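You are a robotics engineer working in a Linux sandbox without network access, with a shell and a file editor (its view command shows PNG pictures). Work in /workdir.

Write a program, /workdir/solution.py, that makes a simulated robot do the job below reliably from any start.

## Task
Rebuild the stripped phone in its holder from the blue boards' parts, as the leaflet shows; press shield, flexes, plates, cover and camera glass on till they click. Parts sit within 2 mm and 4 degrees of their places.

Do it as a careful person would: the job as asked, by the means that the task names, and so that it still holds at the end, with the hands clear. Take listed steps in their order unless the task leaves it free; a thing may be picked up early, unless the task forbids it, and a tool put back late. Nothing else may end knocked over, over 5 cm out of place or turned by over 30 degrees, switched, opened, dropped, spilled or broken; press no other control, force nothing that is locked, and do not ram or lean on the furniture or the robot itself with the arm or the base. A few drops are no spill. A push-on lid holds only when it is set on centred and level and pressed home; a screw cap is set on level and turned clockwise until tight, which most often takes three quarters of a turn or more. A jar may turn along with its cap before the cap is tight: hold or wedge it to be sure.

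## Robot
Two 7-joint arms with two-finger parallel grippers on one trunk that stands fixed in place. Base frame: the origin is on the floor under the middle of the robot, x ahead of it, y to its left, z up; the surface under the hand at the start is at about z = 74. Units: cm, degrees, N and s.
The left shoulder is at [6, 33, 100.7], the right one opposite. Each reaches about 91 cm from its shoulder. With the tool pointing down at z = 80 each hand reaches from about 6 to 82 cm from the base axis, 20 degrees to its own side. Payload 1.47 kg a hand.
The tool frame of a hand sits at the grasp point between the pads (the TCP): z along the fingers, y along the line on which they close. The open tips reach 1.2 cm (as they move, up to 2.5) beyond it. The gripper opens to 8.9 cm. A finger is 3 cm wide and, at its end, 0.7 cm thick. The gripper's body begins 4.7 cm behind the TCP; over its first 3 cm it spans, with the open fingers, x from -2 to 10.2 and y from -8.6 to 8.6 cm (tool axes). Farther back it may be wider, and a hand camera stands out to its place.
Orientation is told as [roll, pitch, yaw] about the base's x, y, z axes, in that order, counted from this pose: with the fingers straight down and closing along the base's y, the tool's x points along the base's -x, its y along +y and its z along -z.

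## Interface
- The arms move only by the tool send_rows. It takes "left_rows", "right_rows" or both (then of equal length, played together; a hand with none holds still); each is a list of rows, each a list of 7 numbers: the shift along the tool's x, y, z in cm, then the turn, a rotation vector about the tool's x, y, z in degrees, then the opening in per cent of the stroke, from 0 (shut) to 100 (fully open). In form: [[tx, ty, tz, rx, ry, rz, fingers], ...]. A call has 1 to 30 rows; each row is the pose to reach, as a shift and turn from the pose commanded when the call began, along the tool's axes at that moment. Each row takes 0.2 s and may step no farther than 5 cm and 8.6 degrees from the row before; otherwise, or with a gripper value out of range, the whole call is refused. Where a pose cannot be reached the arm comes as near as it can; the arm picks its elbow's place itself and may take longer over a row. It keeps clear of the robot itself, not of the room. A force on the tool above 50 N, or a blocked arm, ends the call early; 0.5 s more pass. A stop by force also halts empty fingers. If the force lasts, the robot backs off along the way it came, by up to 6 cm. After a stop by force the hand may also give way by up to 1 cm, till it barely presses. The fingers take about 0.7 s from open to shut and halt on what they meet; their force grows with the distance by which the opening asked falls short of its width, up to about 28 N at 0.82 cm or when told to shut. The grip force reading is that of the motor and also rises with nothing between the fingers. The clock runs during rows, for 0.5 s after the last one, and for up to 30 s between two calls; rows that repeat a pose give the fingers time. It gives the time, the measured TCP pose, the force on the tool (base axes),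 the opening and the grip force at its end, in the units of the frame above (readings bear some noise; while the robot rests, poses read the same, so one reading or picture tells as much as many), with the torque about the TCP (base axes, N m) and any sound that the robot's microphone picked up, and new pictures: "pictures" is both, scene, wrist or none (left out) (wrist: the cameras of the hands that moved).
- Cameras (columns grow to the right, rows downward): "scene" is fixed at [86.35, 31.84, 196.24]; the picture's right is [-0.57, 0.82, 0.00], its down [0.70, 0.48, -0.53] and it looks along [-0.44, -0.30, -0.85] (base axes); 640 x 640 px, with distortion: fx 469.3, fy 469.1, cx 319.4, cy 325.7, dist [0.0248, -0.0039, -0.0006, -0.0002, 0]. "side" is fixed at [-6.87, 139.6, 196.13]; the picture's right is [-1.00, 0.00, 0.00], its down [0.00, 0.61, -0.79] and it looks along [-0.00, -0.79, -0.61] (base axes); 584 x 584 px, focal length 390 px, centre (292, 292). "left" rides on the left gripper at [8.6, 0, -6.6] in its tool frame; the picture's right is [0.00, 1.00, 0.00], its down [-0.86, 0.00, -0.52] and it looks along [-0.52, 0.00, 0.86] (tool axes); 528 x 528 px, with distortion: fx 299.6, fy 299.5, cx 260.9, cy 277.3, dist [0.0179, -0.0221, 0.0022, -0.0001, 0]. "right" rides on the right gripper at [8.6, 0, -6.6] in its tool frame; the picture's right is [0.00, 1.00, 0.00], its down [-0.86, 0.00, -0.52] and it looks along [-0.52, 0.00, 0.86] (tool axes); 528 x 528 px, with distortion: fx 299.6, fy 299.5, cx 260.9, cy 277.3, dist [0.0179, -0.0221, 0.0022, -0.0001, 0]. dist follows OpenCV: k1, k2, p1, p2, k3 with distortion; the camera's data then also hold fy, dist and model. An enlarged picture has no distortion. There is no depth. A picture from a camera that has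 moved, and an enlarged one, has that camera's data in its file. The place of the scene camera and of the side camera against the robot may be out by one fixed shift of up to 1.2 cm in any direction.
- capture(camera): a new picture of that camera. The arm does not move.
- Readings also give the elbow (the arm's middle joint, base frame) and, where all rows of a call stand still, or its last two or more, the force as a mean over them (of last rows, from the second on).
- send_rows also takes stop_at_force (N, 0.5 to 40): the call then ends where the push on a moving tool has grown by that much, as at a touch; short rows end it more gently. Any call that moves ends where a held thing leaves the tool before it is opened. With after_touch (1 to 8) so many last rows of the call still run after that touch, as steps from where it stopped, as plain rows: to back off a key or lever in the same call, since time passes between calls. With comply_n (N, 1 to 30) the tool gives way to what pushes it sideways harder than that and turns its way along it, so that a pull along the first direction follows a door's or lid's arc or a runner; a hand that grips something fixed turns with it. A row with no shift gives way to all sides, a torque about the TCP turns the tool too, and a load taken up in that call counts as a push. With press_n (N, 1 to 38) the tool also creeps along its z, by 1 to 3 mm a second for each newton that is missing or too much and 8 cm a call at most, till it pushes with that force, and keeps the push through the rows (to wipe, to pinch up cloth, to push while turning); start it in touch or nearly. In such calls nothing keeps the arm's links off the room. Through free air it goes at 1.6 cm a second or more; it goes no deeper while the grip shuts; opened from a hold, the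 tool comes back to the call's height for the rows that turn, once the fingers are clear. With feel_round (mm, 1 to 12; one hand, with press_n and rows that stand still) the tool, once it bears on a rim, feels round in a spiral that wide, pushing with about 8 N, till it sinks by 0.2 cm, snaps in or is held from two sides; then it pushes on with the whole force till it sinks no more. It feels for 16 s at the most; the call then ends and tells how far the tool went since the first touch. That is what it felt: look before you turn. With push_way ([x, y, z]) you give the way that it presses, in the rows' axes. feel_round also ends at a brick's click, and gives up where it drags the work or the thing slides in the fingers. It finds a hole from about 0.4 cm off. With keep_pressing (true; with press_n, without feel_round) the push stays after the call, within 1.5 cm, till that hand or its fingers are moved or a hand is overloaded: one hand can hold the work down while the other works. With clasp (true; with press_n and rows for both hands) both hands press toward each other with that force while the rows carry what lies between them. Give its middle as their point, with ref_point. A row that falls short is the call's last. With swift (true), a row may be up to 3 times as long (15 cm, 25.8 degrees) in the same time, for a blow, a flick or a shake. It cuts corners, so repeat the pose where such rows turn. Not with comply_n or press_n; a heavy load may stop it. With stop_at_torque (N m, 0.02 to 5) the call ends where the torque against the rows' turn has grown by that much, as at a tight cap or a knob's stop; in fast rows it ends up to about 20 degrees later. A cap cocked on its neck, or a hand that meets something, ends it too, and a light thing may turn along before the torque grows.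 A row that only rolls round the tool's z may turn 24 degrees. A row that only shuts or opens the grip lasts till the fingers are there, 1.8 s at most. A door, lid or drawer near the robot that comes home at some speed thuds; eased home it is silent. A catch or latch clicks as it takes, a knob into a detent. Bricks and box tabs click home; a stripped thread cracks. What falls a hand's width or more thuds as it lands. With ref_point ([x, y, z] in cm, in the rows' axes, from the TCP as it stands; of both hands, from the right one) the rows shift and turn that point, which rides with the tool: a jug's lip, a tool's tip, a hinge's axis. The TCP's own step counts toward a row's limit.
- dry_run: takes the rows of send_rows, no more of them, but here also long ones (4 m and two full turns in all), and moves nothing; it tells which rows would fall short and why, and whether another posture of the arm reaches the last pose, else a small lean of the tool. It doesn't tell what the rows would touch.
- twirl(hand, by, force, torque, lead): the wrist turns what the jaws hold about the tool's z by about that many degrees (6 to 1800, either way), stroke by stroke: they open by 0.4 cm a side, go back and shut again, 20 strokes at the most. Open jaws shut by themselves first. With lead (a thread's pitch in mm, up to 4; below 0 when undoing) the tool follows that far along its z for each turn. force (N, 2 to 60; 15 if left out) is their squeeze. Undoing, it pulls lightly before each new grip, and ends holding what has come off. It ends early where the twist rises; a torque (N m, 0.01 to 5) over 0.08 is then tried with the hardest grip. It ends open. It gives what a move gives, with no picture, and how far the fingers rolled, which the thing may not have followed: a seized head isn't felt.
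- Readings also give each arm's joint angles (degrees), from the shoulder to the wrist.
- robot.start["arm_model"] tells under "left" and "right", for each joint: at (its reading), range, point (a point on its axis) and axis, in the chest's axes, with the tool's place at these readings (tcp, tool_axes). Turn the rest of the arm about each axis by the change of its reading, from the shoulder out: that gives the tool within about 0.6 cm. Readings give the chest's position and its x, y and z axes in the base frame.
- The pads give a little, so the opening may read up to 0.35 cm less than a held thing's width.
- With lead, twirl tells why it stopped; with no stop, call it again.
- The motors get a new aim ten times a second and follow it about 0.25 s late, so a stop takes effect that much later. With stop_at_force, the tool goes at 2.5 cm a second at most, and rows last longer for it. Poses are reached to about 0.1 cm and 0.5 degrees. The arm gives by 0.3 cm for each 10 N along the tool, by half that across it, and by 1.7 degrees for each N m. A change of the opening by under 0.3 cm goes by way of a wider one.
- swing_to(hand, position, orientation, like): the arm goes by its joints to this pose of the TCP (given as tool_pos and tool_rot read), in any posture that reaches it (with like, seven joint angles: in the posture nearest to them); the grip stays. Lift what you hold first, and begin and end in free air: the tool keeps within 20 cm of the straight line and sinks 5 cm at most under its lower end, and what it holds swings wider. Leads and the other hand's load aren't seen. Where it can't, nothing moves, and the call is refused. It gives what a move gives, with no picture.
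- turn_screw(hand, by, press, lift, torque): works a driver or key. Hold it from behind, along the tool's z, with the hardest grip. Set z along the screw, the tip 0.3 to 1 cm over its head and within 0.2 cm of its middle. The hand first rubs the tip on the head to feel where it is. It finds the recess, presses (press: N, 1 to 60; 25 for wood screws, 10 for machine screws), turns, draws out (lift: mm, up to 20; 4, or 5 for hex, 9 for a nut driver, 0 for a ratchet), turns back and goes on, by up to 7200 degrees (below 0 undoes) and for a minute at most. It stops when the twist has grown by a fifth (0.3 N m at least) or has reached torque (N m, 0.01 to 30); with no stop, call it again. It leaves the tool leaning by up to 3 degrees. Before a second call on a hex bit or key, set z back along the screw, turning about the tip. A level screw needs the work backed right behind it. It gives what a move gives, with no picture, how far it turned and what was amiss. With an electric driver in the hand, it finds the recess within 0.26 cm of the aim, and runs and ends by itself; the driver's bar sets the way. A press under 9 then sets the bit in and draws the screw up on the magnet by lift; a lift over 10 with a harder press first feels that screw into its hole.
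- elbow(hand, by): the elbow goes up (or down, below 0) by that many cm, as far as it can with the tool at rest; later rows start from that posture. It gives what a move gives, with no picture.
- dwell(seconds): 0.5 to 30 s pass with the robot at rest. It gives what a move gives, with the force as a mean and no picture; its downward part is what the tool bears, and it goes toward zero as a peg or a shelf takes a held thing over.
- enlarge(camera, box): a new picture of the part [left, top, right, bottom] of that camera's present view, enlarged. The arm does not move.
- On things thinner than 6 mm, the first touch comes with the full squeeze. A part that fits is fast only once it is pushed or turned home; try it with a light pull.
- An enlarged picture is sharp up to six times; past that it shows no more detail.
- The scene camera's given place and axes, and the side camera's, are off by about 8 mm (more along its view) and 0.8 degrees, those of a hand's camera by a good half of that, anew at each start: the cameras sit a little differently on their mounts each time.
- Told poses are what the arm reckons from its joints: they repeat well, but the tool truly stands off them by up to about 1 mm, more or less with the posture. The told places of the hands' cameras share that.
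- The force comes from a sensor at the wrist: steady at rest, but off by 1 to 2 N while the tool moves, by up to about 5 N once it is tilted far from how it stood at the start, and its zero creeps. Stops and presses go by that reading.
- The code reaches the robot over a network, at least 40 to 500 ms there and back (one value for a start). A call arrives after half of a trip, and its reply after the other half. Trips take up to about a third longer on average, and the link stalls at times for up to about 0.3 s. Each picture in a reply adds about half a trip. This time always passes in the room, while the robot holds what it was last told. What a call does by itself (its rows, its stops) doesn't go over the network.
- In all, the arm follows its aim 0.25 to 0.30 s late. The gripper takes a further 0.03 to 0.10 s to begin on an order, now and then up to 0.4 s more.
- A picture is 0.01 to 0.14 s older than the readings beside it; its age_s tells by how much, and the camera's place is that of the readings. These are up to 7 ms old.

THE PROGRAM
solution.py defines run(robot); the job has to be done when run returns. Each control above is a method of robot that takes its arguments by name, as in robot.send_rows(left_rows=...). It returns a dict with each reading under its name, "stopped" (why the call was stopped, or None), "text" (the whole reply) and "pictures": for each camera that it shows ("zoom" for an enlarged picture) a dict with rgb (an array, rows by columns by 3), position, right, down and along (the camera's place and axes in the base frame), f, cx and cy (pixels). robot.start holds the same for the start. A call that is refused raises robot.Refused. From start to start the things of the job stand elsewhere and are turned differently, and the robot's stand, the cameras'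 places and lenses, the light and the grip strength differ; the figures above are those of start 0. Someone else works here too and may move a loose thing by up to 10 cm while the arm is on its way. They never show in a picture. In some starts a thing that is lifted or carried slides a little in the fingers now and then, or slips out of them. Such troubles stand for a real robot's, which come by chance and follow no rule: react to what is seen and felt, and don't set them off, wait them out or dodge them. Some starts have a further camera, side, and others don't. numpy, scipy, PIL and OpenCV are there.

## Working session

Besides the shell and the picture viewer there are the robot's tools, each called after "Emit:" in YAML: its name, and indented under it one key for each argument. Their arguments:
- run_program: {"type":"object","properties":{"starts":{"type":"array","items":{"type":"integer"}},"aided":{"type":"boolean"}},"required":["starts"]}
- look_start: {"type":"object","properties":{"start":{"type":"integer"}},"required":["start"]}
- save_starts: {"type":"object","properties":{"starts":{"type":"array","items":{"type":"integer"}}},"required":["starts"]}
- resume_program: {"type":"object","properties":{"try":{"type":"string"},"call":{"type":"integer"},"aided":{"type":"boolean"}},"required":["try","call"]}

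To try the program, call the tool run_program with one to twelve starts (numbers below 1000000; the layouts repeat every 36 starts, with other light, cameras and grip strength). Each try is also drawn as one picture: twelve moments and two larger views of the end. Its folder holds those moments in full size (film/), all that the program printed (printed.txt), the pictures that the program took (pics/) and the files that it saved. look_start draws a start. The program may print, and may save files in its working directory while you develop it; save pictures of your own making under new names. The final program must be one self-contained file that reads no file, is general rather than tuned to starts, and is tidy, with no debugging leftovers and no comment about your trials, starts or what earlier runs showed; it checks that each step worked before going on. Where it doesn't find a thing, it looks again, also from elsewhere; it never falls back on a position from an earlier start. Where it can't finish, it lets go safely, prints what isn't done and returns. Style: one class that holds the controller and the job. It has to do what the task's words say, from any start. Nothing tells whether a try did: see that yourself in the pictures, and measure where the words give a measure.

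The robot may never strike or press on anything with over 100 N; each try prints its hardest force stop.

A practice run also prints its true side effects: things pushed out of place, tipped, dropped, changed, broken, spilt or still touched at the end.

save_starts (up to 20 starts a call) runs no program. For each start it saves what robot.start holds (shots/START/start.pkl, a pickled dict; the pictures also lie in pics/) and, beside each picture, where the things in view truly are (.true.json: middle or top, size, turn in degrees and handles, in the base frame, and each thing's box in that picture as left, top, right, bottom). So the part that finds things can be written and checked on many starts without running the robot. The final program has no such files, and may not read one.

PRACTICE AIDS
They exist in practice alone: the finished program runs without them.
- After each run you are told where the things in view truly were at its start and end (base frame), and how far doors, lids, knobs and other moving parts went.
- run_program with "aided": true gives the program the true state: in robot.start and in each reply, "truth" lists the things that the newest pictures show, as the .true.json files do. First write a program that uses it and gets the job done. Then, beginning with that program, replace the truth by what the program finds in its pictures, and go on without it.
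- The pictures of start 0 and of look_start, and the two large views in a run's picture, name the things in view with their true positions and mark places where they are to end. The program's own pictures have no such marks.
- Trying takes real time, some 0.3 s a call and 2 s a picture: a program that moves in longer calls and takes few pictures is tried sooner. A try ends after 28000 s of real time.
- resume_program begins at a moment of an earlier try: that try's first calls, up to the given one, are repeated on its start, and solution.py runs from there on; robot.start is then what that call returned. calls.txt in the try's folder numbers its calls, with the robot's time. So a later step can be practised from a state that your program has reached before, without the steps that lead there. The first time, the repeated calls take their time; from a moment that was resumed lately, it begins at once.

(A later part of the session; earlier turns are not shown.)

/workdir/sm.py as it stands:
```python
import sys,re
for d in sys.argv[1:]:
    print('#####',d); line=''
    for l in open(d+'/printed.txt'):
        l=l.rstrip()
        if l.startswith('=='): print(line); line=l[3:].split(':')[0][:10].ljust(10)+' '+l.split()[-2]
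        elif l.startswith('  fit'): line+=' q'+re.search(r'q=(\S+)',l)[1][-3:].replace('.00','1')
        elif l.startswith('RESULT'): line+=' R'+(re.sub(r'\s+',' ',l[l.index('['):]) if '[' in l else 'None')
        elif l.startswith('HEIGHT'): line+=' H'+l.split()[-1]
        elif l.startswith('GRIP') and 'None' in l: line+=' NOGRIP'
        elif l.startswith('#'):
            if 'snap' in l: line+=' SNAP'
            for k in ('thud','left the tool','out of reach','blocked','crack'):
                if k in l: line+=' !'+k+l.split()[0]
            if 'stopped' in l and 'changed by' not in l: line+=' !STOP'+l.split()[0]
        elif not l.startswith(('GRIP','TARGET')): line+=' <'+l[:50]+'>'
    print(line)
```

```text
truly, at the start (base frame, cm): green main board middle [61.9, 31.3, 75.5], turned -94.0 degrees; blue dock board middle [59.2, -9.1, 75.5], turned -89.0 degrees; ear speaker middle [54.5, 33.0, 75.5], turned -94.0 degrees; front camera middle [54.2, 28.8, 75.6], turned -94.0 degrees; main camera middle [53.9, 24.6, 75.7], turned -94.0 degrees; wide camera middle [57.8, 24.4, 75.7], turned -94.0 degrees; speaker box middle [59.3, -14.5, 75.6], turned -89.0 degrees; coin motor middle [59.4, -18.9, 75.5], turned -89.0 degrees; headphone jack middle [59.5, -22.9, 75.6], turned -89.0 degrees; slim battery middle [65.2, -10.4, 75.5], turned -89.0 degrees; charging coil middle [64.8, -20.6, 75.4], turned -89.0 degrees; chip shield middle [62.3, 25.3, 75.3], turned -94.0 degrees; long flex middle [70.9, -11.4, 75.2], turned -89.0 degrees; battery flex middle [69.8, -21.0, 75.2], turned -89.0 degrees; board cover plate middle [68.8, 30.0, 75.4], turned -94.0 degrees; dock cover plate middle [69.4, 24.2, 75.4], turned -94.0 degrees
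truly, at the end (base frame, cm): green main board middle [68.6, 12.3, 75.8], turned -91.0 degrees; blue dock board middle [69.5, 3.2, 75.9], turned -90.0 degrees; ear speaker middle [69.3, 14.4, 75.9], turned -90.0 degrees; main camera middle [71.4, 14.2, 76.0], turned -89.0 degrees; wide camera middle [71.4, 12.7, 76.0], turned -90.0 degrees; slim battery middle [69.1, 7.7, 75.9], turned -90.0 degrees; charging coil middle [68.1, 6.7, 76.2], turned -90.0 degrees; chip shield middle [68.7, 12.8, 76.0], turned -90.0 degrees; long flex middle [69.8, 7.7, 76.0], turned -89.0 degrees; board cover plate middle [68.7, 12.9, 76.4], turned -89.0 degrees; dock cover plate middle [69.5, 3.2, 76.4], turned -90.0 degrees; purple back cover middle [69.5, 8.5, 76.1], turned -90.0 degrees; camera glass middle [71.4, 13.5, 76.7], turned -90.0 degrees; fingerprint reader middle [59.2, 42.3, 75.5], turned -90.0 degrees; small blue parts board middle [65.7, 28.0, 74.6], turned -94.0 degrees; stop sleeve middle [63.5, 40.1, 75.3], turned -90.0 degrees
118] J [ 44  45 -22 110  32 -14  -1] 
  fit f099_camera_glass q=0.76 d=[-0.    -0.009  0.    -0.    -0.     0.031] at [71.429 13.447 77.119] -90.27
  fit f100_camera_glass q=0.88 d=[ 0.001 -0.029  0.09  -0.023  0.011  0.133] at [69.423  8.494 75.688] -89.92
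TARGET [71.385 13.466 76.654]
#378 t476.6 l tip [71.372 13.442 76.663] yaw -89.8 tilt [0.1 0. ] gap 3.31 6.5N F [-0.3, -0.1, 0.9] E [ 25  18 118] J [ 44  46 -22 110  32 -15   0] 
#379 t478.2 l tip [71.193 13.442 78.102] yaw -89.8 tilt [0.1 0. ] gap 5.15 0.0N F [-0.3, -0.3, 0.7] E [ 24  18 118] J [ 46  44 -24 111  33 -13   0] 
  fit f101_camera_glass q=0.96 d=[ 0.03  -0.035  0.043 -0.023  0.014  0.171] at [69.417  8.465 75.641] -89.88
  fit f102_camera_glass q=0.71 d=[ 0.017 -0.033 -0.016  0.     0.     0.047] at [71.366 13.422 76.481] -89.86
  fit f103_camera_glass q=0.85 d=[ 0.026 -0.055 -0.201  0.     0.     1.058] at [71.344 13.413 76.295] -89.58
  fit f104_camera_glass q=0.43 d=[ 0.017  0.017 -0.076  0.     0.     1.377] at [71.418 12.072 76.42 ] -85.60
  fit f105_camera_glass q=0.40 d=[ 0.086  0.063  0.07   0.     0.    -1.608] at [71.55  14.795 76.567] -99.56
  fit f106_camera_glass q=0.41 d=[-0.033  0.052 -0.07   0.     0.     4.252] at [72.504 14.767 76.426] -90.04
RESULT camera glass [ 0.024 -0.054  0.329]
#382 t480.1 l tip [71.362 13.458 77.839] yaw -89.3 tilt [0.2 0. ] gap 0.0 22.6N F [-0.3, -0.3, 0.7] E [ 24  17 118] J [ 46  45 -24 110  33 -13   0] 
#383 t480.9 l tip [71.362 13.458 77.839] yaw -89.3 tilt [0.2 0. ] gap 0.0 23.2N F [-0.4, -0.4, 0.6] E [ 24  17 118] J [ 46  45 -24 110  33 -13   0] 
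#384 t483.1 l tip [71.297 13.358 76.877] yaw -89.3 tilt [0.1 0. ] gap 0.0 22.6N F [-0.2, -0.3, 1.0] E [ 25  17 118] J [ 46  46 -23 110  33 -14   0] stopped in row 8 (left hand): the force on the tool changed by as much as w heard: snap
HEIGHT camera glass 0.089
#385 t485.7 l tip [71.392 13.348 76.793] yaw -89.3 tilt [ 0.6 -0.2] gap 0.0 22.3N F [-1.7, 0.1, 7.9] E [ 25  17 118] J [ 45  46 -23 110  33 -15   0] 
#386 t487.1 l tip [71.198 13.399 78.215] yaw -89.8 tilt [-0.1 -0.1] gap 0.0 23.3N F [0.0, -0.2, 1.1] E [ 24  17 119] J [ 46  44 -24 111  33 -13   0] 
#387 t488.3 l tip [71.268 13.379 84.025] yaw -89.8 tilt [-0.1 -0.1] gap 0.0 22.7N F [-0.3, -0.4, 0.8] E [ 21  17 121] J [ 54  38 -34 112  33  -5  -1] 
#388 t490.4 l tip [52.004 30.016 90.039] yaw -90.0 tilt [-13.7  -0.1] gap 0.0 23.0N F [-0.1, 0.0, 0.6] E [  5  37 130] J [ 31 -15 -31 150 -33  13  29] 
The phone is rebuilt.
== end: state 388 t=490.4

start 13: the program ran to its end; ended at 682 s after 396 calls; force stops 0; side effects: none; picture: runs/021_start13/film.png
truly, at the start (base frame, cm): green main board middle [61.1, 28.7, 75.5], turned -79.0 degrees; blue dock board middle [55.7, -9.7, 75.5], turned -84.0 degrees; ear speaker middle [53.5, 28.4, 75.5], turned -79.0 degrees; front camera middle [54.4, 24.3, 75.6], turned -79.0 degrees; main camera middle [55.2, 20.2, 75.7], turned -79.0 degrees; wide camera middle [59.0, 20.9, 75.7], turned -79.0 degrees; speaker box middle [56.2, -15.1, 75.6], turned -84.0 degrees; coin motor middle [56.6, -19.5, 75.5], turned -84.0 degrees; headphone jack middle [57.0, -23.5, 75.6], turned -84.0 degrees; slim battery middle [61.8, -10.5, 75.5], turned -84.0 degrees; charging coil middle [62.1, -20.8, 75.4], turned -84.0 degrees; chip shield middle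 [63.1, 23.0, 75.3], turned -79.0 degrees; long flex middle [67.6, -11.2, 75.2], turned -84.0 degrees; battery flex middle [67.1, -20.9, 75.2], turned -84.0 degrees; board cover plate middle [68.2, 29.3, 75.4], turned -79.0 degrees; dock cover plate middle [70.3, 23.8, 75.4], turned -79.0 degrees
truly, at the end (base frame, cm): green main board middle [68.7, 12.4, 75.8], turned -90.0 degrees; blue dock board middle [69.5, 3.3, 75.9], turned -90.0 degrees; front camera middle [67.5, 14.5, 75.9], turned -90.0 degrees; main camera middle [71.5, 14.3, 76.0], turned -90.0 degrees; wide camera middle [71.5, 12.8, 76.0], turned -90.0 degrees; speaker box middle [67.6, 3.2, 75.9], turned -90.0 degrees; slim battery middle [69.2, 7.7, 75.9], turned -90.0 degrees; chip shield middle [68.7, 12.9, 76.0], turned -90.0 degrees; long flex middle [69.8, 7.7, 76.0], turned -90.0 degrees; board cover plate middle [68.8, 13.0, 76.4], turned -91.0 degrees; dock cover plate middle [69.5, 3.2, 76.4], turned -90.0 degrees; purple back cover middle [69.5, 8.5, 76.1], turned -90.0 degrees; camera glass middle [71.4, 13.5, 76.7], turned -90.0 degrees; fingerprint reader middle [59.2, 42.3, 75.5], turned -90.0 degrees; stop sleeve middle [63.5, 40.1, 75.3], turned -90.0 degrees; small blue parts board middle [65.6, 26.5, 74.6], turned -79.0 degrees
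17 118] J [ 48  46 -36 112 -18 -14  50] 
  fit f101_camera_glass q=0.77 d=[-0.001  0.007  0.    -0.     0.     0.12 ] at [71.548 13.51  77.201] -90.46
  fit f102_camera_glass q=0.83 d=[-0.053 -0.018 -0.03   0.014 -0.016  0.123] at [69.492  8.59  75.563] -89.91
TARGET [71.455 13.551 76.581]
#386 t662.4 l tip [71.491 13.619 76.624] yaw -90.6 tilt [ 0.1 -0.3] gap 3.33 7.3N F [0.2, -0.1, 0.9] E [ 25  17 118] J [ 48  47 -36 112 -18 -15  50] 
#387 t665.8 l tip [71.307 13.525 78.071] yaw -90.6 tilt [-0.2 -0. ] gap 5.17 0.1N F [0.5, 0.8, 0.4] E [ 24  18 119] J [ 48  45 -36 112 -19 -13  49] 
  fit f103_camera_glass q=0.97 d=[-0.001 -0.015 -0.08  -0.014  0.031  0.122] at [69.495  8.538 75.512] -89.91
  fit f104_camera_glass q=0.65 d=[-0.088 -0.006 -0.015 -0.     0.     0.508] at [71.455 13.587 76.407] -89.89
  fit f105_camera_glass q=0.82 d=[ 0.017 -0.027 -0.182  0.     0.     1.427] at [71.433 13.583 76.24 ] -89.70
  fit f106_camera_glass q=0.41 d=[ 0.034  0.009 -0.02   0.     0.    -0.587] at [71.523 12.066 76.402] -84.40
  fit f107_camera_glass q=0.43 d=[-0.039 -0.122 -0.232  0.     0.     3.858] at [71.442 14.949 76.19 ] -90.93
  fit f108_camera_glass q=0.43 d=[-0.02  -0.094  0.072  0.     0.    -2.511] at [72.566 13.665 76.494] -89.98
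RESULT camera glass [-0.083 -0.028  0.696]
#390 t669.3 l tip [71.433 13.557 77.714] yaw -90.0 tilt [-0.2 -0.1] gap 0.0 20.5N F [0.0, 0.6, 0.2] E [ 24  17 118] J [ 48  45 -36 112 -18 -13  49] 
#391 t670.6 l tip [71.433 13.547 77.714] yaw -90.0 tilt [-0.2 -0.1] gap 0.0 20.9N F [0.0, 0.4, 0.5] E [ 24  17 118] J [ 48  45 -36 112 -18 -13  49] 
#392 t673.1 l tip [71.408 13.557 76.843] yaw -90.0 tilt [-0.3 -0.1] gap 0.0 22.2N F [0.2, 0.5, 0.5] E [ 24  17 118] J [ 48  46 -36 112 -17 -14  50] stopped in row 7 (left hand): the force on the tool changed by as much as w heard: snap
HEIGHT camera glass 0.128
#393 t676.2 l tip [71.467 13.537 76.8  ] yaw -90.0 tilt [ 0.3 -0.3] gap 0.0 21.9N F [0.6, 0.9, 6.9] E [ 24  17 118] J [ 49  47 -37 112 -17 -15  50] 
#394 t678.0 l tip [71.313 13.647 78.164] yaw -90.0 tilt [-0.2 -0.1] gap 0.0 20.5N F [0.1, 0.7, 0.6] E [ 24  18 119] J [ 48  44 -36 113 -18 -13  49] 
#395 t679.4 l tip [71.308 13.647 83.983] yaw -90.0 tilt [-0.3 -0.1] gap 0.0 20.4N F [0.8, 0.6, 0.2] E [ 22  20 122] J [ 48  35 -36 114 -20  -6  46] 
#396 t681.6 l tip [51.969 30.016 89.999] yaw -90.0 tilt [-13.8  -0.1] gap 0.0 20.4N F [0.3, 0.5, -0.1] E [  5  37 130] J [ 30 -15 -29 150 -31  13  28] 
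The phone is rebuilt.
== end: state 396 t=681.6
```

```bash
cd /workdir; ls runs | tail -20; python3 sm.py runs/021_start1 runs/021_start6 runs/021_start9 2>&1 | cut -c1-220
```

```text
015_start0
016_start0
017_start0
018_start0
019_start15
019_start3
019_start33
020_start3
021_start1
021_start10
021_start11
021_start12
021_start13
021_start2
021_start4
021_start5
021_start6
021_start7
021_start8
021_start9
##### runs/021_start1
 q.98 q.97 q.98 q.96 q.96 q.99 q1 q1
main board 34 q1 q.95 q.98 q.95 q.98 R[-0.017 -0.016 -0.05 ] H0.012
dock board 52 q.93 q.95 q.98 q.91 q.94 R[ 0.011 -0.027 -0.386] H0.002
front came 72 q1 q.78 q.94 q.92 q1 R[ 0.022 -0.046 0.273] H0.004
ear speake 92 q1 q.93 q.94 q.94 q.92 R[ 0.015 -0.021 0.093] H0.066
wide camer 110 q1 q1 q.93 q.97 q1 R[0.013 0.003 0.041] H0.063
main camer 128 q1 q.97 q.97 q.94 q.98 R[ 0.022 -0.002 0.444] H0.036
coin motor 146 q1 q1 q.92 q.98 q1 R[-0.011 -0.015 0. ] H0.024
headphone  166 q1 q.80 q.98 q.97 q.94 R[-0.003 0. -1.957] H-0.01
speaker bo 184 q1 q.99 q.98 q.95 q1 R[-0.005 -0.043 0.214] H0.027
battery    202 q.88 q.91 q.99 q.87 q.86 R[ 0.03 0.039 -0.491] H-0.007
chip shiel 220 q1 q1 q.99 q.98 q1 R[ 0.048 0.046 -0.71 ] SNAP H0.055
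charging c 241 q.97 q.92 q.99 q.95 q1 R[-0.032 0.014 0.075] H-0.003
battery fl 261 q1 q.97 q.98 q.98 q.99 R[-0.003 0.051 0.125] SNAP H0.057
long flex  280 q1 q.95 q.99 q.97 q.98 R[-0.009 0.004 -0.39 ] H0.068 H0.059 SNAP
dock plate 304 q.91 q.85 q.98 q.96 q.80 R[ 0.022 -0.025 0.282] SNAP H0.01
board plat 325 q.97 q.97 q.95 q.95 q.95 R[ 0.03 -0.049 -0.219] SNAP H0.038
back cover 344 q.80 q1 q.79 q.92 q.94 q.80 q.81 R[-0.071 -0.135 -1.072] <SLIDE back cover> H0.401 q.79 q.90 R[ 0.113 -0.065 -0.038] H0.28 <SLIDE back cover> H0.288 q.74 q.91 R[ 0.028 -0.162 0.977] <SLIDE back cover> H0.1
camera gla 462 q.96 q.63 q.83 q.91 q1 R[0.043 0.016 0.466] SNAP H0.169 <The phone is rebuilt.>
end        485
##### runs/021_start6
 q.95 q.96 q.97 q.93 q.92 q.99 q1 q.99
main board 34 q.99 q.98 q.97 q.93 q.94 R[ 0.027 -0.013 -0.145] H0.045
dock board 52 q1 q.88 q.97 q.96 q.94 R[-0.005 0.015 -0.358] H0.032
front came 72 q1 q1 q.96 q.96 q1 R[-0.002 -0.015 0.066] H0.022
ear speake 92 q1 q.94 q.96 q.92 q.92 R[-0.001 -0.043 0.129] H0.017
wide camer 110 q1 q1 q.96 q.94 q1 R[-0.002 0. 0.029] H0.042
main camer 128 q1 q1 q.96 q.97 q.96 R[0.016 0.01 1.377] H0.031
coin motor 146 !blocked#149 !STOP#149 q1 q1 q.93 q.96 q.95 R[0.03 0.023 0. ] H0.013
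headphone  169 q1 q.97 q.97 q.98 q.81 R[-0.002 0.04 -1.478] H-0.016
speaker bo 187 q1 q1 q1 q.93 q1 R[-0.012 0.012 -0.163] H0.017
battery    205 q.95 q.91 q1 q.91 q.93 R[ 0.058 0.014 -0.052] H-0.039
chip shiel 223 q1 q1 q.98 q.98 q1 R[-0.001 0.015 -0.906] SNAP H0.068
charging c 244 q.98 q.77 q1 q.89 q.94 R[ 0.076 -0.043 0.143] H0.001
battery fl 264 q1 q.99 q.98 q.99 q1 R[-0.004 0.052 2.233] SNAP H-0.003
long flex  283 q1 !left the tool#290 !STOP#290 q.82 q.76 q.59 q.65 q.72 q.77 q.80 q.77 q.71 q.79 q.78 q.71 q.83 q.80 q.55 q.83 q.70 q.67 q.76 q.73 <SEEK long flex [69.957 -0.146 75.334] [([71.83, 8.> q.78 q.78 q.55 q.79 
end        328
##### runs/021_start9
 q1 q.93 q.97 q1 q.96 q.99 q1 q1
main board 34 q.95 q.96 q.97 q.98 q.89 R[ 0.035 0.004 -0.078] H0.039
dock board 52 q.97 q.97 q.98 q.96 q.92 R[ 0.027 -0.007 -0.283] H-0.005
front came 72 q1 q1 q.98 q.96 q1 R[ 0.013 -0.009 0.673] H0.011
ear speake 92 q1 q.92 q.95 q.95 q.94 R[ 0.012 -0.002 -0.35 ] H0.031
wide camer 110 q1 q1 q.93 q.93 q1 R[ 0.04 0.005 -0.011] H0.079
main camer 128 q1 q.94 q.96 q.95 q.88 R[ 0.033 -0.003 -2.436] H0.092
coin motor 146 q1 q1 q.96 q.96 q1 R[0.042 0.026 0. ] H0.051
headphone  166 q.98 q.95 q.97 q.94 q.94 R[-0.008 0.02 -0.729] H-0.009
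speaker bo 184 q1 q.97 q.99 q.90 q.94 R[-0.011 0.016 -0.174] H-0.017
battery    202 q.90 q.90 q1 q.93 q.89 R[ 0.04 0.061 -0.339] <SLIDE battery> H-0.03 q.75 q.92 R[-0.012 -0.083 0.07 ] <SLIDE battery> H0.03 q.75 q.90 R[-0.006 0.005 -0.206] H0.02
chip shiel 236 q1 q1 q.93 q.96 q1 R[-0.015 -0.033 -0.386] SNAP H0.08
charging c 257 q.99 q.92 q.99 q.96 q.97 R[0.005 0.001 0.103] H0.057
battery fl 277 q1 !left the tool#284 !STOP#284 q.42 q.48 q.62 q.44 q.36 q.50 q.50 q.49 q.47 q.43 q.62 q.62 q.52 q.55 q.40 q.62 q.62 q.56 q.45 q.47 <SEEK battery flex [ 66.674 -18.671  75.271] [([70.> q.62 q.62 q.27 q.31 
end        361
```

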